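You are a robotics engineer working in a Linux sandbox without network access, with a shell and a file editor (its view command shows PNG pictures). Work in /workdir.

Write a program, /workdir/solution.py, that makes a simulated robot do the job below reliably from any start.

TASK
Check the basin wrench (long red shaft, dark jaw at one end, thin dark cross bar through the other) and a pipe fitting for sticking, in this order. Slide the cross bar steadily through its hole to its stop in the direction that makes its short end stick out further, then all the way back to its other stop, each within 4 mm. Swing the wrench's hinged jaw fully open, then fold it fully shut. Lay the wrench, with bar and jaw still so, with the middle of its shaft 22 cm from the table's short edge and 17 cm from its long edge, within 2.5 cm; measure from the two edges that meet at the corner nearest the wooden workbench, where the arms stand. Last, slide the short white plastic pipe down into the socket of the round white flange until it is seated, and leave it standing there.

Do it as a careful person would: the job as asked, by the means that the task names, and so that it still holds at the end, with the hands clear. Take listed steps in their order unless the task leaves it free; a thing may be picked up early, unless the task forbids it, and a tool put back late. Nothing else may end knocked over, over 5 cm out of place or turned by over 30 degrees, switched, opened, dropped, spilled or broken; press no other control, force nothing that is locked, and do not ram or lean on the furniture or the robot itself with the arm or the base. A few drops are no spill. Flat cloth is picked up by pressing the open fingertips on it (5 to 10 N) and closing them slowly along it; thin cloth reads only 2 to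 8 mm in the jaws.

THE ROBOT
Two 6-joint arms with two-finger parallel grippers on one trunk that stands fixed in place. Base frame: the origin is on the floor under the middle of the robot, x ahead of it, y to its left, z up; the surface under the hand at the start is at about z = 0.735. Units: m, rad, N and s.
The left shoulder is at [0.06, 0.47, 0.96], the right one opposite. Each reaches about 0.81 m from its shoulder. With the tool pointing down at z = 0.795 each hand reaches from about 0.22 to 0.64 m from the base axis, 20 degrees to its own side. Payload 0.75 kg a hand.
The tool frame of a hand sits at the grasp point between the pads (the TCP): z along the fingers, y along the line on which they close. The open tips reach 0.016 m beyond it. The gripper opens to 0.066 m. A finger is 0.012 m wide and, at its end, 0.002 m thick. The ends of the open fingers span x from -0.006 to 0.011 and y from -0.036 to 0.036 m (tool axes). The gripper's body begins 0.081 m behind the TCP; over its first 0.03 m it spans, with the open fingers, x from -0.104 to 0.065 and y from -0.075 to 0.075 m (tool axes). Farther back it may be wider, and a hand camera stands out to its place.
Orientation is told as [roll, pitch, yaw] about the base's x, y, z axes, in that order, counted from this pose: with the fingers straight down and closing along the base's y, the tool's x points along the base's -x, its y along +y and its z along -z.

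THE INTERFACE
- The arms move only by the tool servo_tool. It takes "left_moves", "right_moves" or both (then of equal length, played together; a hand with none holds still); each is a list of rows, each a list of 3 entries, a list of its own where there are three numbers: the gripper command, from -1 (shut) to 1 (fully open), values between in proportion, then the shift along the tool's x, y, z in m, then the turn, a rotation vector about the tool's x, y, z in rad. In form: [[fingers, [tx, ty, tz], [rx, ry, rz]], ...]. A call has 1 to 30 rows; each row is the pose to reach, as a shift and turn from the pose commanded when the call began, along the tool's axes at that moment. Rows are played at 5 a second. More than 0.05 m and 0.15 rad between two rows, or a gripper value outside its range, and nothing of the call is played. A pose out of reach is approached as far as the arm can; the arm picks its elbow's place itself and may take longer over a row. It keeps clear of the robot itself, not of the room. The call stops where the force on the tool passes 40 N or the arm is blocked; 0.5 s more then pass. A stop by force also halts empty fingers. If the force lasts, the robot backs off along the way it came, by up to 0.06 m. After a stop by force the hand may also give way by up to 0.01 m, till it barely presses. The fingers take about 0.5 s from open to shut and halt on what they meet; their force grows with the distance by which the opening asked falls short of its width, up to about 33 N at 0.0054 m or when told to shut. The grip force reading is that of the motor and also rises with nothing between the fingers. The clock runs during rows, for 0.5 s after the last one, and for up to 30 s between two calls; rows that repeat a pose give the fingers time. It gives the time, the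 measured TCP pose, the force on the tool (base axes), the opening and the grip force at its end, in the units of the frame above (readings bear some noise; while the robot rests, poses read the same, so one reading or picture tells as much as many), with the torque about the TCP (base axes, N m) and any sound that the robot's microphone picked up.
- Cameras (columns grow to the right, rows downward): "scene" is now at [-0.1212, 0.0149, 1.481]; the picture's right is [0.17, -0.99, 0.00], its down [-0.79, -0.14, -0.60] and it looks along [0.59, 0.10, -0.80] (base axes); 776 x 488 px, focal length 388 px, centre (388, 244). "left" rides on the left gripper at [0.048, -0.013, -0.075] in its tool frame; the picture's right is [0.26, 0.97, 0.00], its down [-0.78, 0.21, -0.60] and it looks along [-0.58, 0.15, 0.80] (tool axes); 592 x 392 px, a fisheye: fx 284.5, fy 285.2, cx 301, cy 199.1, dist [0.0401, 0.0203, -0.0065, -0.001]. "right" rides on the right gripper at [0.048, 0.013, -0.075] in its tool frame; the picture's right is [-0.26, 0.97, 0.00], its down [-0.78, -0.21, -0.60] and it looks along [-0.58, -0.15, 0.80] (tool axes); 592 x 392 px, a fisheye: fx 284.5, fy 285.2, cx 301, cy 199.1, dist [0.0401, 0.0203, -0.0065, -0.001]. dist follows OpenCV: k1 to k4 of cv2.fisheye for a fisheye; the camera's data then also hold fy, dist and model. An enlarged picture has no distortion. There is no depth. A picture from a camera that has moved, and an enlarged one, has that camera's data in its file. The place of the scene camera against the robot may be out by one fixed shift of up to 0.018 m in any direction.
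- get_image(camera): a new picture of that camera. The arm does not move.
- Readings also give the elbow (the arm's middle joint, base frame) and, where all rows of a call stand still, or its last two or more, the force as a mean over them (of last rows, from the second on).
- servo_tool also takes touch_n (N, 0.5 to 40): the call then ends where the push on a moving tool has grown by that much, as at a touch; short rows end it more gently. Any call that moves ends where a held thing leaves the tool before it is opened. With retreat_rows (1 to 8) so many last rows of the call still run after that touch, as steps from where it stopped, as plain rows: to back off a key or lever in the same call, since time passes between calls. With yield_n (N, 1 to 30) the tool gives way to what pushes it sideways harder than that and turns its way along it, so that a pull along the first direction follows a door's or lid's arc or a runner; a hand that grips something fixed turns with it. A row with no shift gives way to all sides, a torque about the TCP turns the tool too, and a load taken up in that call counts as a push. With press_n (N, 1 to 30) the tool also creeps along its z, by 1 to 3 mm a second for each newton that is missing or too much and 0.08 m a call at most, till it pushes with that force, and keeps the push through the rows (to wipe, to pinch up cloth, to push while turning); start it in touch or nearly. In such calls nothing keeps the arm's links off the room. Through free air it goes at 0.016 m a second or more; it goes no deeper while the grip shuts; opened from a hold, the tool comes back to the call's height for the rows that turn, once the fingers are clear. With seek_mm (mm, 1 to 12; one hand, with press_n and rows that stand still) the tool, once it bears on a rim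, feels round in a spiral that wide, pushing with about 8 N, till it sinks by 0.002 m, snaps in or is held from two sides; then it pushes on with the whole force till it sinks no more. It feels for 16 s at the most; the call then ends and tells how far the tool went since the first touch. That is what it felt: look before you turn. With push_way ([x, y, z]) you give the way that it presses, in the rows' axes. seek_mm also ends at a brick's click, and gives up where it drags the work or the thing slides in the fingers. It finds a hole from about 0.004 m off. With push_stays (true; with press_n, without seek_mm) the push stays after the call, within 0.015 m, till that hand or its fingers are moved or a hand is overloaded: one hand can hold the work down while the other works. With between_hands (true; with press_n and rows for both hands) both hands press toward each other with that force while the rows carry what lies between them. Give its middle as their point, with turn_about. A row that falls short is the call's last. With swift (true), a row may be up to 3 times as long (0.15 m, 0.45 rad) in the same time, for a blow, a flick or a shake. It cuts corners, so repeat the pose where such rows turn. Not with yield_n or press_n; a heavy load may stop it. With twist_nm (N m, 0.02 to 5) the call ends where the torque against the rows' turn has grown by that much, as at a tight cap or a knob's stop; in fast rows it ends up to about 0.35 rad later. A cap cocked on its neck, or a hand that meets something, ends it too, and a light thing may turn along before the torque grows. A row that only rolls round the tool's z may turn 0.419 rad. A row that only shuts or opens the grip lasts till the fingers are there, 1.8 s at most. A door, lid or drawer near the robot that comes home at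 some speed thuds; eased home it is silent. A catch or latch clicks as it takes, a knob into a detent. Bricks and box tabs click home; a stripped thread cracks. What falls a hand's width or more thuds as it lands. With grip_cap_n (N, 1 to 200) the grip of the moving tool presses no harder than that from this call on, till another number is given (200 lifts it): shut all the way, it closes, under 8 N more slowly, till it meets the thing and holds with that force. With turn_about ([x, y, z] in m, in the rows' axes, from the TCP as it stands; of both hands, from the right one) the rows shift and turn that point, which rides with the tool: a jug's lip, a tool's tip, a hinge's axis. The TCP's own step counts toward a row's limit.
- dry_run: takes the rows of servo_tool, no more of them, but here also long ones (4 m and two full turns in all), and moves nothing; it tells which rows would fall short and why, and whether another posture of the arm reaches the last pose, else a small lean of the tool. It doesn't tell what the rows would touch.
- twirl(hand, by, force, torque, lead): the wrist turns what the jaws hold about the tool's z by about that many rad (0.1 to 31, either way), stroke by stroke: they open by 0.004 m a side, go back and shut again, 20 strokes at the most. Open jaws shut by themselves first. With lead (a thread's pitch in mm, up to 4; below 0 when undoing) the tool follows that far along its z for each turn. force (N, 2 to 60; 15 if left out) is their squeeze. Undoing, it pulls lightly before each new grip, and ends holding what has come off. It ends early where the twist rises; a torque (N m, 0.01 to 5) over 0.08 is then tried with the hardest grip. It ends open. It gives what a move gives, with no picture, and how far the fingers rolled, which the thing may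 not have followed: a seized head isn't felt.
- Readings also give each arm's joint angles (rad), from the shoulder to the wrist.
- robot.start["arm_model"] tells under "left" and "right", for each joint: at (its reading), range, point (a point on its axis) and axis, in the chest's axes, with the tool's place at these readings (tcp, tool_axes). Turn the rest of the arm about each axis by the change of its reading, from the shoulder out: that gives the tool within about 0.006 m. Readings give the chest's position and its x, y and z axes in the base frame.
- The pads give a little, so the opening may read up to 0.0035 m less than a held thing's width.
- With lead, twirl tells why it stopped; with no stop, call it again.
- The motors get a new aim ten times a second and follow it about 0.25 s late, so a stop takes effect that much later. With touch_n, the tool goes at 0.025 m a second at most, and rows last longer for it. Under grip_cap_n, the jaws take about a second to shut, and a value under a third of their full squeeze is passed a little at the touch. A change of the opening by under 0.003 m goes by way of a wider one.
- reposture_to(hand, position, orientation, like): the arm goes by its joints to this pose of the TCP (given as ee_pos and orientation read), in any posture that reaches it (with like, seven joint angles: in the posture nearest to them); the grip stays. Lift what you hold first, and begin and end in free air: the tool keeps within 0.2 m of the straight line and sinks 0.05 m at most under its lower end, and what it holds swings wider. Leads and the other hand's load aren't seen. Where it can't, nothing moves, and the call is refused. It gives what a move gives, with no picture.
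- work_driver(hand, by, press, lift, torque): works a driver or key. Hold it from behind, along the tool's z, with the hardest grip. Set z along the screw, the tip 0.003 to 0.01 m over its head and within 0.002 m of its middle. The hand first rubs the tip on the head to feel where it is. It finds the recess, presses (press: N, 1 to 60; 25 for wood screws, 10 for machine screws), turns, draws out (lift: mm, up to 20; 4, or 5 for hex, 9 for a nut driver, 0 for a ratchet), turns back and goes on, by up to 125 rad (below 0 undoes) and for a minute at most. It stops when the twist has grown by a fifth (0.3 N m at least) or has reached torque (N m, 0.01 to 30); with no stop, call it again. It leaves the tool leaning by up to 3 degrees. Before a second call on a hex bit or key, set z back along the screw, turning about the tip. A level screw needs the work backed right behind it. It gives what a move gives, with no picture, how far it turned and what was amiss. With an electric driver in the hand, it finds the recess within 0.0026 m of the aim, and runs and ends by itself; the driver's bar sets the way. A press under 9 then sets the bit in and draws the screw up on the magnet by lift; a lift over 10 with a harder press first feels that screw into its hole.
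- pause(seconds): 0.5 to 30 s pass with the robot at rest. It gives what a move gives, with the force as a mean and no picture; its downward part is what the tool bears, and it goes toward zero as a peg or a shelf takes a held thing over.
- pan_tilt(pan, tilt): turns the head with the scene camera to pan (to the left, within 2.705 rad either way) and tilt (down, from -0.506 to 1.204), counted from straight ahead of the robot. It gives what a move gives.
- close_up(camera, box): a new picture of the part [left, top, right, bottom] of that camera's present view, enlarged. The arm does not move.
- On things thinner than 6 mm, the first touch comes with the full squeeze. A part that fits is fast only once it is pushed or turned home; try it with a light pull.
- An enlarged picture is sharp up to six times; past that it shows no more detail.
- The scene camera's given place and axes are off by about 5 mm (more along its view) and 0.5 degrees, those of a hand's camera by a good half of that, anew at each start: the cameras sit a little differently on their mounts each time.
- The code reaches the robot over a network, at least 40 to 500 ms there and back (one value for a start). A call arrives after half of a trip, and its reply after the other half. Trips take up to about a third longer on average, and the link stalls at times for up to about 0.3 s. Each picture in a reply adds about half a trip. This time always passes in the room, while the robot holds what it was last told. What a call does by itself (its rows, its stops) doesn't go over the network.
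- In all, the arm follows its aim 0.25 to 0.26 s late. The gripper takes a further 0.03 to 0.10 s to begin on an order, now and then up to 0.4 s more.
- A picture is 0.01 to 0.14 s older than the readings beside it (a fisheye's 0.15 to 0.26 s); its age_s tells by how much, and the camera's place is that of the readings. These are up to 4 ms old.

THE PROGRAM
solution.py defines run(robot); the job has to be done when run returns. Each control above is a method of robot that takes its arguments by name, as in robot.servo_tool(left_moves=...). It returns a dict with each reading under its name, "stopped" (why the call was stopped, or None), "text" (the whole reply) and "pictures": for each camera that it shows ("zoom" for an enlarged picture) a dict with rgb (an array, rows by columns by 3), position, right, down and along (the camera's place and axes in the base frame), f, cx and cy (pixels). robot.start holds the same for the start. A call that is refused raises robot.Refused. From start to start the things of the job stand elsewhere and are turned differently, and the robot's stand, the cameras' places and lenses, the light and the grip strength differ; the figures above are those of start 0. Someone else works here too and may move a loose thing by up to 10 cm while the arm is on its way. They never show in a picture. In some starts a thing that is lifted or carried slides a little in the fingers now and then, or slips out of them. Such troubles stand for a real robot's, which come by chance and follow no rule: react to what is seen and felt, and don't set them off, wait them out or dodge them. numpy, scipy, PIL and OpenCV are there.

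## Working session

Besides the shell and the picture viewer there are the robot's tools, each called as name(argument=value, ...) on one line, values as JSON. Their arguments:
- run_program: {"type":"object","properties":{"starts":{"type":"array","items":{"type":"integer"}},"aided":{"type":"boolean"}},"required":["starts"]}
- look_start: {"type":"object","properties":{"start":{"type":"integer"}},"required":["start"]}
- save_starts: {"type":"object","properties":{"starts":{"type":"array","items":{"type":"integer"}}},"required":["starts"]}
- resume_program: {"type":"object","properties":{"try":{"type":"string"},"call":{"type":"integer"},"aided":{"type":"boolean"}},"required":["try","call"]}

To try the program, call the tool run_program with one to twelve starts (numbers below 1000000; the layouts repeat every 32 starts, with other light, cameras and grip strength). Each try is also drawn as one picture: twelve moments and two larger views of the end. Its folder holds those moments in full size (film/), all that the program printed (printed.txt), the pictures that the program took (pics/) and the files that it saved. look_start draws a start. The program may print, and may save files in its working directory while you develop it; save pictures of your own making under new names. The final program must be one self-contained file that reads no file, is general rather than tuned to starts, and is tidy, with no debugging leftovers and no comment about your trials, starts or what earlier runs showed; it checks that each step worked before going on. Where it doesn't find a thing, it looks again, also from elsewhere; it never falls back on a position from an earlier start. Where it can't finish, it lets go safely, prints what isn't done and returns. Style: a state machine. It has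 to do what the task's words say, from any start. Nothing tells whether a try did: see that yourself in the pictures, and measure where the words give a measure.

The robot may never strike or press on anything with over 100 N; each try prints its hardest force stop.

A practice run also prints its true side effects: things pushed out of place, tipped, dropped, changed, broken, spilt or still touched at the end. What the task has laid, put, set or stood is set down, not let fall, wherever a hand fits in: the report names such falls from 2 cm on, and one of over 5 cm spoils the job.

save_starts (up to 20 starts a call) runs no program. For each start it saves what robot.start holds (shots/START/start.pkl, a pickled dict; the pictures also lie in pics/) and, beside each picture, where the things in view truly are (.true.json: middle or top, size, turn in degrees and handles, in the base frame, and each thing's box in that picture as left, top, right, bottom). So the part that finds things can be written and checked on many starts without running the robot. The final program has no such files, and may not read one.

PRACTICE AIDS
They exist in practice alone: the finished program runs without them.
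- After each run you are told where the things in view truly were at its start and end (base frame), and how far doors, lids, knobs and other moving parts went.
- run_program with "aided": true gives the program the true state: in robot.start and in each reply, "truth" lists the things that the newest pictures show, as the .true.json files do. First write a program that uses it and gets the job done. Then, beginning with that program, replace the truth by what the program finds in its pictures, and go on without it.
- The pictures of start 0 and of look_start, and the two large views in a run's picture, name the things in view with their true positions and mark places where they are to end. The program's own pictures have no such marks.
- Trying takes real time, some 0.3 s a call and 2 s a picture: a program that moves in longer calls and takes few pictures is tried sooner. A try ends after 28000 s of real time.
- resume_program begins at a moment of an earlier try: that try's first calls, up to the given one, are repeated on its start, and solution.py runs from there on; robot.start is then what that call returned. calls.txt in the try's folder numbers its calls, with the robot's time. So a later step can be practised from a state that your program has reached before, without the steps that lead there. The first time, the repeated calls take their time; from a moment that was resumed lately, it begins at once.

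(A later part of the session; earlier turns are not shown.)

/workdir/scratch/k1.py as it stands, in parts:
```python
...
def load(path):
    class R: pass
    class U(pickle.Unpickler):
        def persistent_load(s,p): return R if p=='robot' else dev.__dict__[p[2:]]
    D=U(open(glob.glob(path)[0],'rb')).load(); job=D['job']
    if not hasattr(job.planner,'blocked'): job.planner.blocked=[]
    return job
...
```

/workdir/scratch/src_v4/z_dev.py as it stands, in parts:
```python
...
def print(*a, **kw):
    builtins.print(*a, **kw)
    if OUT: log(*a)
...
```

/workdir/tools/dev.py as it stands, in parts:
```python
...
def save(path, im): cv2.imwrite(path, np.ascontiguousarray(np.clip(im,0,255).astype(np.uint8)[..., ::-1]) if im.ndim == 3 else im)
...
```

```bash
cd /workdir; cat src/d_things.py
```

```text
# ---------------------------------------------------------------- the things

class Chart:
    """A view as seen from above, to try a thing at all places of a square at once."""

    def __init__(self, view, thing, middle, radius):
        self.view, self.thing, self.middle = view, thing, np.array(middle[:2])
        self.n, self.pad = int(radius / thing.cell), int(thing.size / thing.cell) + 4
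        self.layers, self.answers = {}, {}

    def layer(self, level):
        if level not in self.layers:
            rgb, shown = self.view.from_above(self.middle, self.n + self.pad, self.thing.cell, TABLE + 0.008 * level + 0.001)
            features = edge_features(rgb)
            slopes = [cv2.Sobel(features, cv2.CV_32F, dx, 1 - dx) / 8 for dx in (1, 0)]
            self.layers[level] = shown, *slopes, self.thing.paint(cv2.blur(rgb, (3, 3)), self.view.white)
        return self.layers[level]

    def answer(self, level, kind, way):
        """Where there is an edge of this kind that faces this way; with no kind, where the colour suits."""
        if (level, kind, way) not in self.answers:
            shown, gx, gy, value = self.layer(level)
            if kind is not None:
                gx, gy = gx[..., kind], gy[..., kind]
                slope = gx ** 2 + gy ** 2 + 1e-6
                facing = -(gx * np.cos(way * np.pi / 12) + gy * np.sin(way * np.pi / 12)) / np.sqrt(slope)
                value = (facing if kind == PALE else np.maximum(facing, 0)) ** 10 * slope / (1 + slope)
            self.answers[level, kind, way] = np.dstack([value * shown, shown]).astype(np.float32)
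        return self.answers[level, kind, way]

    def tally(self, points, kinds=None, angles=0.0):
        """The mean answer at these points, for each shift of them; it fades where too few of them are in view."""
        size = 2 * self.n + 1
        cells = np.clip(np.round((points[:, :2] - self.middle) / self.thing.cell).astype(int) + self.pad, 0, 2 * self.pad)
        levels = np.round((points[:, 2] - TABLE) / 0.008).astype(int)
        ways = np.round(angles * 12 / np.pi).astype(int) % 24
        total = np.zeros((size, size, 2), np.float32)
        for r, c, *key in np.broadcast(cells[:, 1], cells[:, 0], levels, kinds, ways):
            total += self.answer(*key)[r:r + size, c:c + size]
        return total[..., 0] / np.maximum(total[..., 1], max(0.55 * total[self.n, self.n, 1], 0.2 * len(points)))


class Thing:
    """A thing that lies flat; x holds its x, y, z and yaw, and whatever else of it can move."""

    cell = 0.002
    reaches = (0.006, 0.003, 0.002, 0.001)
    period = 2 * np.pi
    weight = 0.0

    def __init__(self):
        self.x = np.array(self.rest, float)
        self.placed = False
        self.misses = []

    def poses(self, x):
        return [flat_frame(*x[:4])] * len(self.bodies)

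    @property
    def pose(self):
        return flat_frame(*self.x[:4])

    def paint(self, rgb, white):
        """How well colours suit the thing, from 0 to 1."""
        L = np.log(rgb + 6.0) - np.log(white + 6.0)
        return np.clip((L.mean(-1) + 1.5) / 0.5, 0, 1) * np.clip((0.55 - np.ptp(L, axis=-1)) / 0.2, 0, 1)

    def likeness(self, chart, poses):
        """How much each place of a chart looks like the thing, from 0 to 1."""
        view = chart.view
        samples = outline(view, self.bodies, poses)
        samples = samples[::1 + len(samples) // 130]
        points = placed(samples, poses)
        along = view.hit(view.project(placed(samples, poses, 0.001)), points[:, 2]) - points
        edges = chart.tally(points, samples[:, 7].astype(int), np.arctan2(along[:, 0], -along[:, 1]))
        return edges * chart.tally(apply(poses[0], self.core)) ** 2

    def search(self, view, middle, radius, swing=np.pi, count=4, allowed=None):
        """Rough places within a square where a picture looks like the thing, the best first, each with its likeness."""
        chart = Chart(view, self, middle, radius)
        step = 1.6 * self.cell / self.size
        n = int(min(swing, self.period / 2) / step + 0.5)
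        yaws = self.x[3] + np.arange(-n, n + 1) * step
        s = np.arange(-chart.n, chart.n + 1) * self.cell
        places = np.dstack(np.meshgrid(middle[0] + s, middle[1] + s))
        best, turns = np.zeros((2, len(s), len(s)))
        for yaw in yaws:
            score = self.likeness(chart, self.poses(np.r_[middle[:2], self.x[2], yaw, self.x[4:]]))
            turns[score > best] = yaw
            best = np.maximum(best, score)
        if allowed is not None:
            best *= allowed(places, turns)
        found = []
        for _ in range(count):
            r, c = np.unravel_index(best.argmax(), best.shape)
            found.append((best[r, c], np.r_[places[r, c], self.x[2], turns[r, c], self.x[4:]]))
            cv2.circle(best, (int(c), int(r)), 2 if radius < 0.05 else 6, 0, -1)
        return found

    def fit(self, views, guess):
        return Fit(views, self.bodies, self.poses, guess, self.spread, self.reaches)

    def sightings(self, views, *square, **options):
        """Fits to the views from the places that a search of the first one gives, the best first, each with its score."""
        found = [(likeness, self.fit(views, x)) for likeness, x in self.search(views[0], *square, **options) if likeness > 0.02]
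        return sorted(((likeness * fit.support(), fit) for likeness, fit in found), key=first_of, reverse=True)

    def adopt(self, views, fit):
        self.x = fit.x

    def track(self, views):
        """Looks for the thing near its last place. Tells whether it is there."""
        keep('track', views, name=self.name, x=self.x, radius=0.025)  # dev
        found = self.sightings(views, self.x, 0.025, 0.25) + self.sightings(views, self.x, 0.005, 0.03, count=1)
        fits = [fit for score, fit in found if score > self.least_score / 2 and fit.support() > self.least_support]
        log('   track', self.name, [(round(float(score), 2), round(float(fit.support()), 2), ((fit.x - self.x)[:4] * 1000).round().tolist()) for score, fit in sorted(found, key=lambda f: -f[1].support())[:1]])  # dev
        if fits:
            self.adopt(views, max(fits, key=Fit.support))
        return bool(fits)

    def in_depth(self, views, radius):
        """Its place, with the height, as views from several sides have it; None if they don't show it."""
        fits = []
        for height in (0, -0.005, 0.005):
            trial = copy.copy(self)
            trial.x = np.r_[self.x[:2], self.x[2] + height, self.x[3:]]
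            fits += [Fit(views, self.bodies, self.poses, fit.x, np.r_[self.spread[:2], 0.005, self.spread[3:]], self.reaches)
                     for _, fit in trial.sightings(views, trial.x, radius, 0.12, count=2)[:1]]
        best = max(fits, key=Fit.support, default=None)
        log('   depth', [(round(float(f.support()), 2), round((f.x[2] - self.x[2]) * 1000, 1)) for f in fits])  # dev
        return best.x if best and best.support() > self.least_support else None

    def refuted(self, x):
        """Whether a hand's camera has twice failed to see it there."""
        return sum(norm(x[:2] - miss[:2]) < 0.02 for miss in self.misses) > 1

    def discs(self, x=None, top=True):
        """The room that it takes, as rows of x, y, the height of its top or bottom, and a radius."""
        poses = self.poses(self.x if x is None else x)
        return np.vstack([np.c_[apply(T, d[:, :3])[:, :2], TABLE + d[:, 2] * top, d[:, 3]] for T, d in zip(poses, self.room)])


def spots(a, b, height, radius, n=1):
    return np.c_[np.linspace(a, b, n), np.full(n, height), np.full(n, radius)]


SLIDE, ANGLE = 4, 5
SHAFT_RADIUS = 0.0088
BAR_TRAVEL = 0.030
BAR_LINE = np.array([[-0.1210, -0.0218], [-0.1231, -0.0064], [-0.1238, 0.0166], [-0.1248, 0.0346],
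                     [-0.1277, 0.0546], [-0.1341, 0.0766], [-0.1432, 0.1002]])
CAP_LENGTH = 0.0047
JAW_TRAVEL = np.radians(60)
JAW_PIVOT = np.array([0.1408, 0.0039, 0.001])


def wrench_bodies():
    line = np.c_[BAR_LINE, np.full(len(BAR_LINE), -0.001)]
    shaft = [(rod([-0.14, 0, -0.001], [0.126, 0, 0.001], SHAFT_RADIUS), RED, 0.003),
             (prism([(0.125, -0.0082), (0.1396, -0.0082), (0.1396, 0.0082), (0.125, 0.0082)], -0.01, 0.012), DARK, 0.0015)]
    bar = [(rod(a, b, 0.0043, 16), DARK, 0.002) for a, b in zip(line, line[1:])]
    bar.append((rod(line[0], line[0] + CAP_LENGTH * unit(line[0] - line[1]), 0.0063, 24), DARK, 0.001))
    back = [(0.0008, 0.0122), (0.0109, 0.0082), (0.0121, -0.0307), (0.0026, -0.0399), (0.0002, -0.029)]
    hook = [(0.0026, -0.0399), (-0.0131, -0.0352), (-0.0142, -0.0196), (0.0002, -0.018)]
    jaw = [(prism(part, -0.0087, 0.0087), DARK, 0.0015) for part in (back, hook)]
    return [shaft, bar, jaw]


class Wrench(Thing):
    """Origin in the shaft's middle, x toward the jaw, y toward the bar's long end; the bar slides and the jaw turns."""

    name = 'basin wrench'
    size = 0.19
    cell = 0.003
    weight = 5.0
    rest = (0, 0, TABLE + 0.009, 0, 0.01, 0)
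    spread = (0.01, 0.01, 0, 0.04, 0.01, 0.1)
    bodies = wrench_bodies()
    core = np.linspace([-0.13, 0, 0], [0.12, 0, 0], 26)
    room = [spots((-0.133, 0), (0.135, 0), 0.02, 0.01, 24),
            np.vstack([spots(a, b, 0.014, 0.006, 3)[:2] for a, b in zip(BAR_LINE, BAR_LINE[1:])] + [spots(BAR_LINE[-1], 0, 0.014, 0.006)]),
            spots((0.002, 0.002), (-0.001, -0.026), 0.02, 0.014, 3)]
    least_score, least_support = 0.26, 0.4
    seen = None

    def refined(self, views, fit):
        """The best fit with the bar and the jaw tried all along their ways. The shadow under the bar's cap passes for the cap,
        so a fit one cap further out wins if it is nearly as good."""
        for body, j, travel in ((1, SLIDE, BAR_TRAVEL), (2, ANGLE, JAW_TRAVEL)):
            if fit.support(body) > 0:
                starts = [np.where(np.arange(6) == j, value, fit.x) for value in np.linspace(0, travel, 5)]
                fit = max([fit] + [self.fit(views, x) for x in starts], key=lambda f: f.support() * (-0.12 < f.x[j] / travel < 1.12))
        further = Fit(views, self.bodies, self.poses, fit.x + CAP_LENGTH * (np.arange(6) == SLIDE), self.spread, (0.0015, 0.001))
        return further if further.support() > fit.support() - 0.045 else fit

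    def adopt(self, views, fit):
        """A part that is not seen well stays as it was."""
        fit = self.refined(views, fit)
        self.seen = {SLIDE: fit.support(1) > 0.5 and fit.doubt[SLIDE] < 0.001, ANGLE: fit.support(2) > 0.5 and fit.doubt[ANGLE] < 0.02}
        log('   parts', [round(float(fit.support(b)), 2) for b in range(3)], (fit.doubt * 1000).round(1), 'slide', round(fit.x[4] * 1000, 1), 'jaw', round(np.degrees(fit.x[5]), 1))  # dev
        self.x = np.where([self.seen.get(j, True) for j in range(6)], fit.x, self.x)

    def poses(self, x):
        T = flat_frame(*x[:4])
        return [T, T @ frame(p=-Y * x[4]), T @ frame(turn(Z * x[5]), JAW_PIVOT)]

    def paint(self, rgb, white):
        L = np.log(rgb + 6.0) - np.log(white + 6.0)
        return np.clip((L[..., 0] - L[..., 1] - 0.15) / 0.25, 0, 1)


PIPE_LENGTH, PIPE_RADIUS = 0.110, 0.01065
PIPE_RIMS = (PIPE_RADIUS, PALE), (0.0079, DARK)


class Pipe(Thing):
    """Origin in its middle, x along it."""

    name = 'white pipe'
    size = 0.09
    period = np.pi
    rest = (0, 0, TABLE + PIPE_RADIUS, 0)
    spread = (0.01, 0.01, 0, 0.08)
    bodies = [[(rod(-X * PIPE_LENGTH / 2, X * PIPE_LENGTH / 2, PIPE_RADIUS), PALE, 0.002)]
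              + [(ring(way * PIPE_LENGTH / 2, X, radius), kind, 0.0015, way) for way in (X, -X) for radius, kind in PIPE_RIMS]]
    core = np.array([(x, y, 0) for x in np.linspace(-0.04, 0.04, 7) for y in (-0.007, 0, 0.007)])
    room = [spots((-0.046, 0), (0.046, 0), 2 * PIPE_RADIUS, 0.012, 9)]
    least_score, least_support = 0.15, 0.55
    halo = np.array([(x, y, 0) for x in np.linspace(-0.05, 0.05, 6) for y in (-0.03, -0.02, 0.02, 0.03)])
    beyond = np.array([(x, y, 0) for x in (0.068, 0.075, 0.082) for y in (-0.012, -0.006, 0, 0.006, 0.012)])

    def likeness(self, chart, poses):
        """Its shading runs along it, and stops at its ends."""
        grain, *ends = (chart.tally(apply(poses[0], points), PALE, yaw_of(poses[0]) + np.pi / 2)
                        for points in (self.core, self.beyond, -self.beyond))
        return super().likeness(chart, poses) * chart.tally(apply(poses[0], self.halo)) * grain * (1 - 0.8 * ends[0]) * (1 - 0.8 * ends[1])


PLATE_RADIUS, PLATE_TOP = 0.045, 0.006
BOSS_RADIUS, BOSS_TOP, BORE_RADIUS = 0.0164, 0.032, 0.0116


class Flange(Thing):
    """Origin under its middle."""

    name = 'flange'
    size = 0.05
    period = 0.0
    rest = (0, 0, TABLE, 0)
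    spread = (0.01, 0.01, 0, 0)
    bodies = [[(ring(Z * PLATE_TOP, Z, PLATE_RADIUS, 48), PALE, 0.003, Z)],
              [(rod(Z * PLATE_TOP, Z * BOSS_TOP, BOSS_RADIUS), PALE, 0.002),
               (ring(Z * BOSS_TOP, Z, BOSS_RADIUS), PALE, 0.002, Z),
               (ring(Z * BOSS_TOP, Z, BORE_RADIUS), PALE, 0.001, Z)]]
    core = ring(Z * PLATE_TOP, Z, 0.036, 16)
    room = [spots((0, 0), 0, PLATE_TOP, PLATE_RADIUS), spots((0, 0), 0, BOSS_TOP, BOSS_RADIUS)]
    least_score, least_support = 0.3, 0.55


STANDING = Flange.bodies + [[(rod(Z * BOSS_TOP, Z * (PLATE_TOP + PIPE_LENGTH), PIPE_RADIUS), PALE, 0.004)]
                            + [(ring(Z * (PLATE_TOP + PIPE_LENGTH), Z, radius), kind, 0.001, Z) for radius, kind in PIPE_RIMS]]
STANDING_SPREAD = (0.01, 0.01, 0.005, 0.015, 0.015)


def standing_poses(x):
    """The flange at x[:2], and the pipe in it, x[2] above its seat and leaning by x[3:]."""
    T = flat_frame(x[0], x[1], TABLE, 0)
    return [T, T, T @ frame(turn([x[3], x[4], 0]), Z * x[2])]


TABLE_HALF = np.array([0.61, 0.30])
TABLE_CORNERS = np.array([[1, 1], [-1, 1], [-1, -1], [1, -1]])


class Table(Thing):
    """Origin in the middle of its top, x along its long edges."""

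    name = 'table'
    size = 0.7
    cell = 0.014
    period = np.pi
    reaches = (0.04, 0.02, 0.01, 0.005)
    rest = (0, 0, TABLE, 0)
    spread = (0.03, 0.03, 0, 0.05)
    bodies = [[(np.vstack([ring([*(c * (TABLE_HALF - 0.055)), z], Z, r) for c in TABLE_CORNERS
                           for z, r in ((0, 0.045), (-0.003, 0.052), (-0.01, 0.055))]), BRIGHT, 0.008)]]
    core = np.array([(x, y, 0) for x in np.linspace(-0.56, 0.56, 9) for y in np.linspace(-0.26, 0.26, 5)])

    def paint(self, rgb, white):
        """Anything but the brownish floor may be the table or lie on it."""
        L = np.log(rgb + 6.0) - np.log(white + 6.0)
        return 1 - np.clip((L[..., 0] - L[..., 2] - 0.15) / 0.1, 0, 1) * (L.mean(-1) > -1.2)

    def inside(self, points):
        """How far points lie within its edges."""
        local = (np.asarray(points)[..., :2] - self.x[:2]) @ self.pose[:2, :2]
        return (TABLE_HALF - np.abs(local)).min(-1)
```

```bash
cd /workdir; cat src/a_geo.py src/b_fit.py; cat tools/brief.sh tools/sum.sh; ls runs/035_start13 runs/035_start13/film; ls runs/035_start13/pics | head -80
```

```text
import collections
import copy
import itertools
import time  # dev

import cv2
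import numpy as np
from scipy.optimize import least_squares
from scipy.spatial.transform import Rotation

X, Y, Z = np.eye(3)
DOWN = np.diag([-1.0, 1.0, -1.0])
TABLE = 0.735


class Trouble(Exception):
    """A step did not go as it should."""


# ---------------------------------------------------------------- geometry

def first_of(row):
    return row[0]


def norm(v):
    return np.linalg.norm(v, axis=-1)


def unit(v):
    v = np.asarray(v, float)
    return v / (norm(v)[..., None] + 1e-12)


def turn(rotvec):
    return cv2.Rodrigues(np.array(rotvec, float))[0]


def rotvec(R):
    return Rotation.from_matrix(R).as_rotvec()


def nearest_rotation(M):
    u, _, vt = np.linalg.svd(M)
    return u @ vt


def frame(R=np.eye(3), p=(0, 0, 0)):
    T = np.eye(4)
    T[:3, :3], T[:3, 3] = R, p
    return T


def flat_frame(x, y, z, yaw):
    return frame(turn(Z * yaw), (x, y, z))


def yaw_of(T):
    return np.arctan2(T[1, 0], T[0, 0])


def wrap(angle):
    return (angle + np.pi) % (2 * np.pi) - np.pi


def apply(T, points):
    return np.asarray(points, float) @ T[:3, :3].T + T[:3, 3]


def inv(T):
    return frame(T[:3, :3].T, -T[:3, :3].T @ T[:3, 3])


def shifted(T, d):
    return frame(T[:3, :3], T[:3, 3] + d)


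def nudged(T, x):
    """T shifted by x[:3] and turned about its own origin by x[3:], both in the outer axes."""
    return frame(turn(x[3:6]) @ T[:3, :3], T[:3, 3] + x[:3])


def swung(T, point, rotation):
    """T turned about a point."""
    R = turn(rotation)
    return frame(R, point - R @ point) @ T


def gap(A, B):
    """The shift and turn that nudge A to B."""
    return np.r_[B[:3, 3] - A[:3, 3], rotvec(B[:3, :3] @ A[:3, :3].T)]


def between(A, B, step=0.01, angle=0.05):
    """Poses on the straight way from A to B, without A."""
    g = gap(A, B)
    n = int(max(1, np.ceil(norm(g[:3]) / step), np.ceil(norm(g[3:]) / angle)))
    return [nudged(A, g * i / n) for i in range(1, n + 1)]


def ring(centre, axis, radius, n=32):
    a = unit(axis)
    u = unit(np.cross(a, Z if abs(a[2]) < 0.9 else X))
    t = np.linspace(0, 2 * np.pi, n, endpoint=False)[:, None]
    return np.asarray(centre, float) + radius * (np.cos(t) * u + np.sin(t) * np.cross(a, u))


def rod(a, b, radius, n=32):
    d = np.subtract(b, a)
    return np.vstack([ring(a, d, radius, n), ring(b, d, radius, n)])


def prism(outline, z0, z1):
    return np.array([(x, y, z) for x, y in outline for z in (z0, z1)], float)


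def whiteness(rgb):
    """The colour of the lit table: that of a picture's bright parts."""
    colours = rgb[::4, ::4].reshape(-1, 3)
    return np.median(colours[colours.min(1) >= np.percentile(colours.min(1), 92)], 0)


class View:
    """An enlarged (undistorted) picture with its camera."""

    def __init__(self, data):
        self.rgb = data['rgb']
        self.white = whiteness(self.rgb)
        self.f = float(data['f'])
        self.centre = np.array([data['cx'], data['cy']], float)
        axes = np.array([data['right'], data['down'], data['along']], float).T
        self.told = frame(nearest_rotation(axes), data['position'])
        self.pose = self.told
        self.joints = None
        self.blind = None
        self.features = None

    @property
    def eye(self):
        return self.pose[:3, 3]

    def local(self, points):
        return (np.asarray(points, float) - self.eye) @ self.pose[:3, :3]

    def project(self, points):
        q = self.local(points)
        return q[..., :2] / np.maximum(q[..., 2:], 0.01) * self.f + self.centre

    def local_ray(self, uv):
        m = (np.asarray(uv, float) - self.centre) / self.f
        return unit(np.concatenate([m, np.ones(m.shape[:-1] + (1,))], -1))

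    def hit(self, uv, z):
        d = self.local_ray(uv) @ self.pose[:3, :3].T
        return self.eye + d * ((z - self.eye[2]) / d[..., 2])[..., None]

    def shows(self, points):
        uv, size = self.project(points), np.array(self.rgb.shape[1::-1])
        ok = (self.local(points)[..., 2] > 0.03) & ((uv > 3) & (uv < size - 4)).all(-1)
        if self.blind is not None:
            i = np.clip(np.round(uv), 0, size - 1).astype(int)
            ok &= ~self.blind[i[..., 1], i[..., 0]]
        return ok

    def glare(self, uv):
        """Whether the picture is burnt out at these pixels."""
        c, r = np.round(uv).astype(int).T
        return np.mean([self.rgb[r + i, c + j].min(-1) for i in (-2, 0, 2) for j in (-2, 0, 2)], 0) > 250

    def pixels(self):
        return np.dstack(np.meshgrid(*map(np.arange, self.rgb.shape[1::-1])))

    def from_above(self, middle, n, cell, z):
        """The picture laid on the plane z, n cells each way from the middle (rows run along y), and which cells it shows."""
        s = np.arange(-n, n + 1) * cell
        x, y = np.meshgrid(middle[0] + s, middle[1] + s)
        points = np.dstack([x, y, np.full(x.shape, z)])
        uv = np.clip(self.project(points), -9999, 9999).astype(np.float32)
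        smooth = cv2.GaussianBlur(self.rgb, (0, 0), max(0.3, 0.3 * cell * self.f / norm(points[n, n] - self.eye)))
        return cv2.remap(smooth, uv[..., 0], uv[..., 1], cv2.INTER_LINEAR, borderMode=cv2.BORDER_REPLICATE), self.shows(points)


# ---------------------------------------------------------------- fitting models to pictures

RED, DARK, PALE, BRIGHT = range(4)


def edge_features(rgb, keenness=1.0):
    """Redness, darkness, faint and plain brightness, each in units of a clear edge's slope."""
    L = np.log(cv2.GaussianBlur(rgb.astype(np.float32), (0, 0), 1.0) + 6)
    light = L.mean(2)
    return np.dstack([(L[..., 0] - L[..., 1]) / 0.06, -light / 0.025, keenness * light / 0.006, light / 0.05])


def depth_in(hull, points):
    """How far 2D points lie inside a convex polygon (negative outside)."""
    e = unit(np.roll(hull, -1, 0) - hull)
    d = points[:, None] - hull
    return (e[:, 0] * d[..., 1] - e[:, 1] * d[..., 0]).min(1)


def along_polygon(corners, step):
    sides = np.roll(corners, -1, 0) - corners
    ends = np.r_[0, np.cumsum(norm(sides))]
    s = np.arange(step / 2, ends[-1], step)
    i = np.searchsorted(ends, s, 'right') - 1
    tangents = unit(sides[i])
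    return corners[i] + tangents * (s - ends[i])[:, None], tangents


def outline(view, bodies, poses):
    """Edge points as rows of body, point, tangent (in the body's frame) and kind.

    A body is a list of convex parts: corners, kind, spacing of edge points and, for a mere rim, the way it faces.
    Solid parts hide each other; a rim is hidden by later bodies alone."""
    hulls = []
    for b, (parts, T) in enumerate(zip(bodies, poses)):
        for corners, kind, step, *facing in parts:
            world = apply(T, corners)
            if facing and unit(view.eye - world[0]) @ T[:3, :3] @ facing[0] < 0.15:
                continue
            uv = view.project(world)
            i = cv2.convexHull(uv.astype(np.float32), returnPoints=False).ravel()
            if len(i) > 2:
                hulls.append((b, corners[i], uv[i], kind, step, not facing))
    rows = [np.zeros((0, 8))]
    for n, (b, corners, _, kind, step, solid) in enumerate(hulls):
        points, tangents = along_polygon(corners, step)
        uv = view.project(apply(poses[b], points))
        ok = np.ones(len(uv), bool)
        for m, other in enumerate(hulls):
            if m != n and other[5] and (solid or other[0] > b):
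                ok &= depth_in(other[2], uv) < -0.05
        rows.append(np.c_[np.full(len(uv), b), points, tangents, np.full(len(uv), kind)][ok])
    return np.vstack(rows)


def placed(samples, poses, ahead=0.0):
    world = np.empty((len(samples), 3))
    for b, T in enumerate(poses):
        mine = samples[:, 0] == b
        world[mine] = apply(T, samples[mine, 1:4] + ahead * samples[mine, 4:7])
    return world


def find_edges(view, samples, poses, reach):
    """For each edge point: pixel, normal, pixels per metre, and the offsets and strengths of nearby edges."""
    world = placed(samples, poses)
    uv = view.project(world)
    tangent = view.project(placed(samples, poses, 0.001)) - uv
    normal = unit(np.c_[tangent[:, 1], -tangent[:, 0]])
    scale = view.f / view.local(world)[:, 2]
    span = int(np.clip(reach * np.median(scale), 4, 90))
    steps = np.arange(-span - 5, span + 6)
    kind = samples[:, 7].astype(int)
    if view.features is None:
        view.features = edge_features(view.rgb)
    profile = 0
    for k in np.linspace(-1, 1, 7):
        mid = uv + tangent * k * np.where(kind == RED, 4.0, 0.8)[:, None]
        q = (mid[:, None] + steps[:, None] * normal[:, None]).astype(np.float32)
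        strip = cv2.remap(view.features, q[..., 0], q[..., 1], cv2.INTER_LINEAR, borderMode=cv2.BORDER_REPLICATE)
        profile = profile + strip[np.arange(len(uv)), :, kind] / 7
    slope = (profile[:, :-2] - profile[:, 2:]) / 2
    sharp = slope - cv2.filter2D(slope, -1, np.array([[0.5, 0, 0, 0, 0, 0, 0, 0, 0.5]]), borderType=cv2.BORDER_REPLICATE)
    slope = np.where((kind == PALE)[:, None], np.clip(sharp * np.sign(slope), 0, 2 * np.abs(slope)), slope)[:, 3:-3]
    a, b, c = slope[:, :-2], slope[:, 1:-1], slope[:, 2:]
    peak = (b > a) & (b >= c) & (b > 0.3)
    strength = np.where(peak, b * b / (1 + b * b), 0)
    offset = steps[5:-5] + np.where(peak, 0.5 * (a - c) / np.minimum(a - 2 * b + c, -1e-6), 0)
    best = np.argsort(-strength, 1)[:, :6]
    return uv, normal, scale, np.take_along_axis(offset, best, 1), np.take_along_axis(strength, best, 1)


class Fit:
    """Moves a model till its outline lies on the pictures' edges.

    poses_of(x) gives the bodies' poses; spread tells how far each part of x may be from the guess."""

    def __init__(self, views, bodies, poses_of, guess, spread, reaches=(0.008, 0.004, 0.002)):
        guess, spread = np.array(guess, float), np.array(spread, float)
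        free = np.flatnonzero(spread > 0)
        prior = np.diag(spread[free] ** -2.0)
        self.x, self.doubt = guess.copy(), spread.copy()
        self.samples, self.hit, self.glare = np.zeros((0, 8)), np.zeros(0), np.zeros(0)
        for reach in reaches:
            poses = poses_of(self.x)
            moved = [poses_of(self.x + 1e-5 * (np.arange(len(guess)) == j)) for j in free]
            rows = []
            marks = []  # dev
            for v, view in enumerate(views):
                samples = outline(view, bodies, poses)
                samples = samples[view.shows(placed(samples, poses))]
                if len(samples):
                    uv, normal, scale, offset, strength = find_edges(view, samples, poses, reach)
                    J = np.stack([((view.project(placed(samples, m)) - uv) * normal).sum(1) / 1e-5 for m in moved], 1)
                    rows.append((J, offset, strength, scale, samples, view.glare(uv)))
                    marks.append(np.c_[np.full(len(uv), v), uv, normal])  # dev
            if not rows:
                return
            J, offset, strength, scale, self.samples, self.glare = (np.concatenate(c) for c in zip(*rows))
            self.marks = np.concatenate(marks)  # dev
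            dx = np.zeros(len(free))
            for s in np.geomspace(reach / 2, max(reach / 10, 0.0002), 14):
                sigma = np.maximum(s * scale, 0.8)
                w = strength * np.exp(-0.5 * ((offset - (J @ dx)[:, None]) / sigma[:, None]) ** 2)
                w *= (0.3 / sigma ** 2 / (w.sum(1) + 0.15))[:, None]
                A = prior + J.T @ (J * w.sum(1)[:, None])
                dx = np.linalg.solve(A, J.T @ (w * offset).sum(1) + prior @ (guess - self.x)[free])
            self.x[free] += dx
            self.doubt[free] = np.sqrt(np.diag(np.linalg.inv(A)))
            near = np.abs(offset - (J @ dx)[:, None]) < np.maximum(0.0007 * scale, 1.5)[:, None]
            self.hit = (strength * near).max(1)

    def support(self, body=None, least=12):
        """The share of a body's outline that lies on edges; 0 if too little of it is in view. What is lost in glare counts for little."""
        mine = np.ones(len(self.hit), bool) if body is None else self.samples[:, 0] == body
        count = (1 - 0.75 * self.glare * (1 - self.hit))[mine].sum()
        return self.hit[mine].sum() / max(count, least) if mine.sum() >= least / 2 else 0.0


#!/bin/bash
for d in "$@"; do for r in /workdir/runs/$d*; do echo -n "$(basename $r): "; grep -E "^(==|Trouble|plan|room|berth|Not|The job|Traceback|.*Error)" $r/out.txt | awk '/^==/{sub("slide_bar_","",$2); printf "%s ",$2;next} /^plan/{for(i=2;i<=NF;i++) if($i=="left"||$i=="right"){printf "(%s %s%s) ",substr($2,1,1),$(i-1),substr($i,1,1)};next} /^(berth|room)/{printf "[%s %s] ",$1,$2;next} {printf "<%s> ",substr($0,1,110)}' | sed 's/set_up calibrate survey//'; echo; done; done
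#!/bin/bash
for d in "$@"; do for r in /workdir/runs/$d*; do echo "#### $(basename $r)"; f=$r/out.txt; [ -f $f ] || f=$r/printed.txt; grep -E "^(==|Trouble|plan|room|berth|Not|The job|Traceback|.*Error)" $f | grep -v -E "^== (set_up|calibrate|recover)" | cut -c1-${W:-130}; done; done
runs/035_start13:
calls.txt
ck_050_survey.pkl
ck_056_slide_bar_out.pkl
ck_070_slide_bar_out.pkl
ck_084_slide_bar_back.pkl
ck_098_swing_jaw.pkl
ck_115_lay_wrench.pkl
ck_133_check_wrench.pkl
ck_143_survey.pkl
ck_150_seat_pipe.pkl
ck_169_seat_pipe.pkl
ck_180_find_socket.pkl
ck_182_enter_socket.pkl
ck_188_find_socket.pkl
ck_190_enter_socket.pkl
ck_202_survey.pkl
ck_210_seat_pipe.pkl
ck_221_find_socket.pkl
ck_223_enter_socket.pkl
ck_231_find_socket.pkl
ck_242_survey.pkl
ck_250_seat_pipe.pkl
ck_262_find_socket.pkl
ck_264_enter_socket.pkl
ck_271_push_home.pkl
ck_278_check_all.pkl
film
film.png
log.pkl
out.txt
pics
printed.txt
solution.py
trace.txt

runs/035_start13/film:
00_0s.png
01_41s.png
02_75s.png
03_105s.png
04_140s.png
05_181s.png
06_213s.png
07_267s.png
08_333s.png
09_417s.png
10_519s.png
11_648s.png
000_left.json
000_left.png
000_right.json
000_right.png
000_scene.json
000_scene.png
005_zoom.json
005_zoom.png
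006_zoom.json
006_zoom.png
007_zoom.json
007_zoom.png
008_zoom.json
008_zoom.png
009_zoom.json
009_zoom.png
011_zoom.json
011_zoom.png
013_zoom.json
013_zoom.png
016_zoom.json
016_zoom.png
018_zoom.json
018_zoom.png
021_zoom.json
021_zoom.png
023_zoom.json
023_zoom.png
026_zoom.json
026_zoom.png
028_zoom.json
028_zoom.png
031_zoom.json
031_zoom.png
033_zoom.json
033_zoom.png
036_zoom.json
036_zoom.png
038_zoom.json
038_zoom.png
039_zoom.json
039_zoom.png
041_zoom.json
041_zoom.png
044_zoom.json
044_zoom.png
046_zoom.json
046_zoom.png
049_zoom.json
049_zoom.png
051_zoom.json
051_zoom.png
054_zoom.json
054_zoom.png
056_zoom.json
056_zoom.png
059_zoom.json
059_zoom.png
061_zoom.json
061_zoom.png
064_zoom.json
064_zoom.png
066_zoom.json
066_zoom.png
067_zoom.json
067_zoom.png
068_zoom.json
068_zoom.png
069_zoom.json
069_zoom.png
070_zoom.json
070_zoom.png
071_zoom.json
071_zoom.png
073_zoom.json
073_zoom.png
076_zoom.json
076_zoom.png
090_zoom.json
090_zoom.png
```

```bash
cd /workdir; cat runs/035_start13/printed.txt | tail -20; tools/sum.sh 035_start13; python3 -c "
from PIL import Image
import glob
fs=sorted(glob.glob('runs/035_start13/film/*.png'))
print([Image.open(f).size for f in fs])
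a=Image.open(fs[0]);b=Image.open(fs[-1])
W,H=a.size
im=Image.new('RGB',(W,2*H));im.paste(a,(0,0));im.paste(b,(0,H));im.save('scratch/cmp13.png')
"
```

```text
Trouble: the pipe is not in the fingers as it should be
Trouble: the pipe is not in the fingers as it should be
The job is done.
#### 035_start13
== survey W 342,94,745 y46 t0 | 0.008 | 0.2 | P 438,-64,746 y-138 t0 | F 438,71,751 y30 t0
== slide_bar_out W 342,94,745 y46 t0 | 0.008 | 0.2 | P 438,-64,746 y-138 t0 | F 438,71,751 y30 t0
plan basin wrench 1 0.0 right [ 63.  48.  76.   0.  56. 101.]
== slide_bar_out W 348,94,745 y49 t0 | 0.0253 | 0.7 | P 438,-64,746 y-138 t0 | F 438,71,751 y30 t0
plan basin wrench 1 0.0 right [60. 47. 77.  0. 56. 95.]
== slide_bar_back W 353,94,745 y51 t0 | 0.03 | 0.2 | P 438,-64,746 y-138 t0 | F 438,71,751 y30 t0
plan basin wrench 1 0.02 right [58. 48. 76.  0. 57. 92.]
== swing_jaw W 354,100,745 y51 t0 | 0.0001 | 0.0 | P 438,-64,746 y-138 t0 | F 438,71,751 y30 t0
plan basin wrench 2 0.0 left [36. 45. 82. -0. 54. -3.]
== lay_wrench W 350,102,745 y49 t0 | 0.0001 | 0.0 | P 438,-64,746 y-138 t0 | F 438,71,751 y30 t0
berth 0.64 [-4.  0.] 94.0
plan basin wrench 0 0.85 left [51. 41. 90.  0. 49. 99.]
== check_wrench W 375,73,745 y95 t0 | 0.0 | 0.0 | P 438,-64,746 y-138 t0 | F 438,71,751 y30 t0
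== survey W 375,73,745 y95 t0 | 0.0 | 0.0 | P 438,-64,746 y-138 t0 | F 438,71,751 y30 t0
== seat_pipe W 375,73,745 y95 t0 | 0.0 | 0.0 | P 438,-64,746 y-138 t0 | F 438,71,751 y30 t0
plan white pipe 0 0.25 right [47. 49. 75. -2. 42.  6.]
== seat_pipe W 375,73,745 y95 t0 | 0.0 | 0.0 | P 440,-64,746 y-104 t0 | F 438,71,751 y30 t0
plan white pipe 0 0.78 right [ 38.  43.  92.  46.  26. -76.]
== find_socket W 375,73,745 y95 t0 | 0.0 | 0.0 | P 444,91,836 y141 t89 | F 438,71,751 y30 t0
== enter_socket W 375,73,745 y95 t0 | 0.0 | 0.0 | P 442,92,839 y155 t90 | F 438,71,751 y30 t0
== find_socket W 375,73,745 y95 t0 | 0.0 | 0.0 | P 442,84,853 y80 t80 | F 441,73,751 y29 t0
== enter_socket W 375,73,745 y95 t0 | 0.0 | 0.0 | P 444,92,838 y100 t90 | F 441,73,751 y29 t0
Trouble: the pipe is not in the fingers as it should be
== survey W 375,73,745 y95 t0 | 0.0 | 0.0 | P 443,-64,746 y-105 t0 | F 441,73,751 y29 t0
== seat_pipe W 375,73,745 y95 t0 | 0.0 | 0.0 | P 443,-64,746 y-105 t0 | F 441,73,751 y29 t0
plan white pipe 0 1.51 right [ 39.  43.  93.  46.  24. -72.]
== find_socket W 375,73,745 y95 t0 | 0.0 | 0.0 | P 445,95,836 y-90 t92 | F 441,73,751 y29 t0
== enter_socket W 375,73,745 y95 t0 | 0.0 | 0.0 | P 445,96,845 y-95 t93 | F 441,73,751 y29 t0
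== find_socket W 375,73,745 y95 t0 | 0.0 | 0.0 | P 449,86,855 y82 t79 | F 445,77,751 y28 t0
Trouble: the pipe is not in the fingers as it should be
== survey W 375,73,745 y95 t0 | 0.0 | 0.0 | P 446,-62,746 y-107 t0 | F 445,77,751 y28 t0
== seat_pipe W 375,73,745 y95 t0 | 0.0 | 0.0 | P 446,-62,746 y-107 t0 | F 445,77,751 y28 t0
plan white pipe 0 1.75 right [ 35.  44.  96.  74.  28. -95.]
== find_socket W 375,73,745 y95 t0 | 0.0 | 0.0 | P 461,88,836 y-19 t90 | F 445,77,751 y28 t0
== enter_socket W 375,73,745 y95 t0 | 0.0 | 0.0 | P 463,90,844 y-94 t90 | F 445,77,751 y28 t0
== push_home W 375,73,745 y95 t0 | 0.0 | 0.0 | P 455,87,816 y39 t80 | F 448,81,751 y28 t0
== check_all W 375,73,745 y95 t0 | 0.0 | 0.0 | P 449,83,796 y132 t90 | F 449,83,751 y29 t0
The job is done.
[(640, 400), (640, 400), (640, 400), (640, 400), (640, 400), (640, 400), (640, 400), (640, 400), (640, 400), (640, 400), (640, 400), (640, 400)]
```

View /workdir/scratch/cmp13.png

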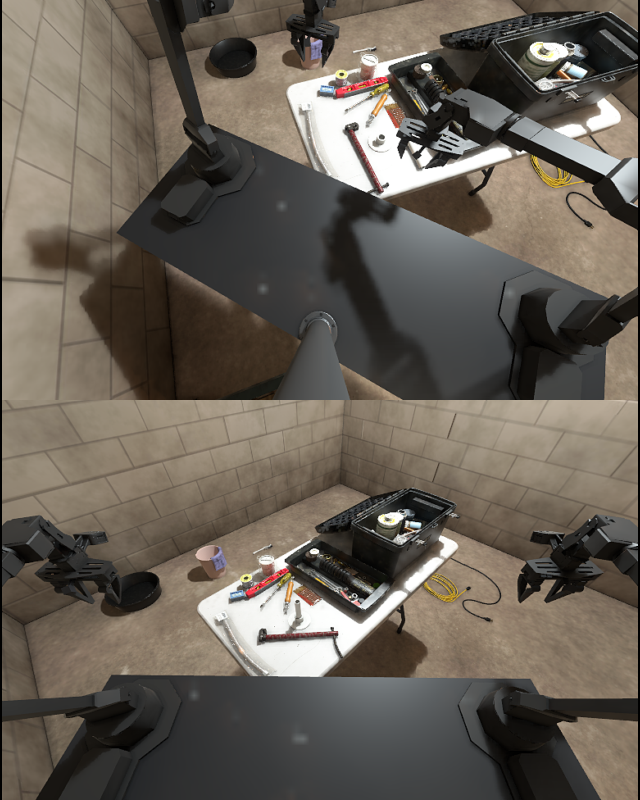

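```bash
cd /workdir; grep -n "close_up.*scene" runs/035_start13/trace.txt | cut -c1-110 | tail -45; ls runs/035_start13/pics | tail -60 | grep png | tr '\n' ' '
```

```text
4:4 close_up {'camera': 'scene', 'box': [0, 0, 776, 488]} t=None 1.00 times; it has an f, cx and cy of its own
5:5 close_up {'camera': 'scene', 'box': [272, 217, 505, 352]} t=None 3.33 times; it has an f, cx and cy of its
6:6 close_up {'camera': 'scene', 'box': [388, 217, 621, 352]} t=None 3.33 times; it has an f, cx and cy of its
7:7 close_up {'camera': 'scene', 'box': [155, 217, 388, 351]} t=None 3.33 times; it has an f, cx and cy of its
8:8 close_up {'camera': 'scene', 'box': [271, 247, 432, 369]} t=None 4.00 times; it has an f, cx and cy of its
9:9 close_up {'camera': 'scene', 'box': [273, 248, 429, 367]} t=None 4.10 times; it has an f, cx and cy of its
10:10 close_up {'camera': 'scene', 'box': [346, 258, 385, 288]} t=None 16.00 times; it has an f, cx and cy of 
28:28 close_up {'camera': 'scene', 'box': [273, 248, 429, 367]} t=None 4.10 times; it has an f, cx and cy of i
29:29 close_up {'camera': 'scene', 'box': [346, 258, 385, 288]} t=None 16.00 times; it has an f, cx and cy of 
30:30 close_up {'camera': 'scene', 'box': [273, 248, 429, 367]} t=None 4.10 times; it has an f, cx and cy of i
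31:31 close_up {'camera': 'scene', 'box': [346, 258, 385, 288]} t=None 16.00 times; it has an f, cx and cy of 
49:49 close_up {'camera': 'scene', 'box': [273, 248, 429, 367]} t=None 4.10 times; it has an f, cx and cy of i
50:50 close_up {'camera': 'scene', 'box': [346, 258, 385, 288]} t=None 16.00 times; it has an f, cx and cy of 
51:51 close_up {'camera': 'scene', 'box': [274, 221, 503, 354]} t=None 3.39 times; it has an f, cx and cy of i
52:52 close_up {'camera': 'scene', 'box': [388, 221, 617, 354]} t=None 3.39 times; it has an f, cx and cy of i
53:53 close_up {'camera': 'scene', 'box': [159, 221, 388, 354]} t=None 3.39 times; it has an f, cx and cy of i
54:54 close_up {'camera': 'scene', 'box': [273, 248, 429, 367]} t=None 4.10 times; it has an f, cx and cy of i
55:55 close_up {'camera': 'scene', 'box': [346, 258, 385, 288]} t=None 16.00 times; it has an f, cx and cy of 
56:56 close_up {'camera': 'scene', 'box': [376, 249, 443, 300]} t=None 9.57 times; it has an f, cx and cy of i
135:135 close_up {'camera': 'scene', 'box': [284, 241, 436, 354]} t=None 4.32 times; it has an f, cx and cy of
145:145 close_up {'camera': 'scene', 'box': [274, 221, 503, 354]} t=None 3.39 times; it has an f, cx and cy of
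146:146 close_up {'camera': 'scene', 'box': [388, 221, 617, 354]} t=None 3.39 times; it has an f, cx and cy of
147:147 close_up {'camera': 'scene', 'box': [159, 221, 388, 354]} t=None 3.39 times; it has an f, cx and cy of
148:148 close_up {'camera': 'scene', 'box': [284, 240, 437, 354]} t=None 4.28 times; it has an f, cx and cy of
149:149 close_up {'camera': 'scene', 'box': [346, 258, 385, 288]} t=None 16.00 times; it has an f, cx and cy o
150:150 close_up {'camera': 'scene', 'box': [377, 249, 444, 300]} t=None 9.57 times; it has an f, cx and cy of
204:204 close_up {'camera': 'scene', 'box': [274, 221, 503, 354]} t=None 3.39 times; it has an f, cx and cy of
205:205 close_up {'camera': 'scene', 'box': [388, 221, 617, 354]} t=None 3.39 times; it has an f, cx and cy of
206:206 close_up {'camera': 'scene', 'box': [159, 221, 388, 354]} t=None 3.39 times; it has an f, cx and cy of
207:207 close_up {'camera': 'scene', 'box': [282, 240, 434, 354]} t=None 4.28 times; it has an f, cx and cy of
208:208 close_up {'camera': 'scene', 'box': [345, 257, 384, 287]} t=None 16.00 times; it has an f, cx and cy o
209:209 close_up {'camera': 'scene', 'box': [315, 239, 411, 311]} t=None 6.78 times; it has an f, cx and cy of
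210:210 close_up {'camera': 'scene', 'box': [377, 248, 443, 299]} t=None 9.57 times; it has an f, cx and cy of
244:244 close_up {'camera': 'scene', 'box': [274, 221, 503, 354]} t=None 3.39 times; it has an f, cx and cy of
245:245 close_up {'camera': 'scene', 'box': [388, 221, 617, 354]} t=None 3.39 times; it has an f, cx and cy of
246:246 close_up {'camera': 'scene', 'box': [159, 221, 388, 354]} t=None 3.39 times; it has an f, cx and cy of
247:247 close_up {'camera': 'scene', 'box': [282, 240, 435, 354]} t=None 4.28 times; it has an f, cx and cy of
248:248 close_up {'camera': 'scene', 'box': [345, 257, 384, 287]} t=None 16.00 times; it has an f, cx and cy o
249:249 close_up {'camera': 'scene', 'box': [314, 238, 410, 309]} t=None 6.87 times; it has an f, cx and cy of
250:250 close_up {'camera': 'scene', 'box': [376, 248, 443, 299]} t=None 9.57 times; it has an f, cx and cy of
281:281 close_up {'camera': 'scene', 'box': [314, 238, 409, 308]} t=None 6.97 times; it has an f, cx and cy of
282:282 close_up {'camera': 'scene', 'box': [284, 240, 436, 354]} t=None 4.28 times; it has an f, cx and cy of
223_zoom.png 226_zoom.png 229_zoom.png 241_zoom.png 242_zoom.png 243_zoom.png 244_zoom.png 245_zoom.png 247_zoom.png 248_zoom.png 250_zoom.png 262_zoom.png 265_zoom.png 267_zoom.png 269_zoom.png 272_zoom.png 284_zoom.png 285_zoom.png 286_zoom.png 287_zoom.png 288_zoom.png 289_zoom.png 290_zoom.png 293_zoom.png 305_zoom.png 308_zoom.png 311_zoom.png 313_zoom.png 323_zoom.png 324_zoom.png 
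```

```bash
cd /workdir; python3 -c "
from PIL import Image
import glob, json
fs=[]
for f in sorted(glob.glob('runs/035_start13/pics/*_zoom.json')):
    j=json.load(open(f))
    if j['position'][2]>1.4 and 1250<j['f']<1400 and abs(j['cx']-388)<60: fs.append(f.replace('.json','.png'))
print(fs)
fs=fs[1:]+['runs/035_start13/pics/324_zoom.png']
im=Image.new('RGB',(2*776,3*488))
for k,f in enumerate(fs[:6]): im.paste(Image.open(f),((k%2)*776,(k//2)*488))
im.save('scratch/cmp13b.png')
"
```

```text
[]
```

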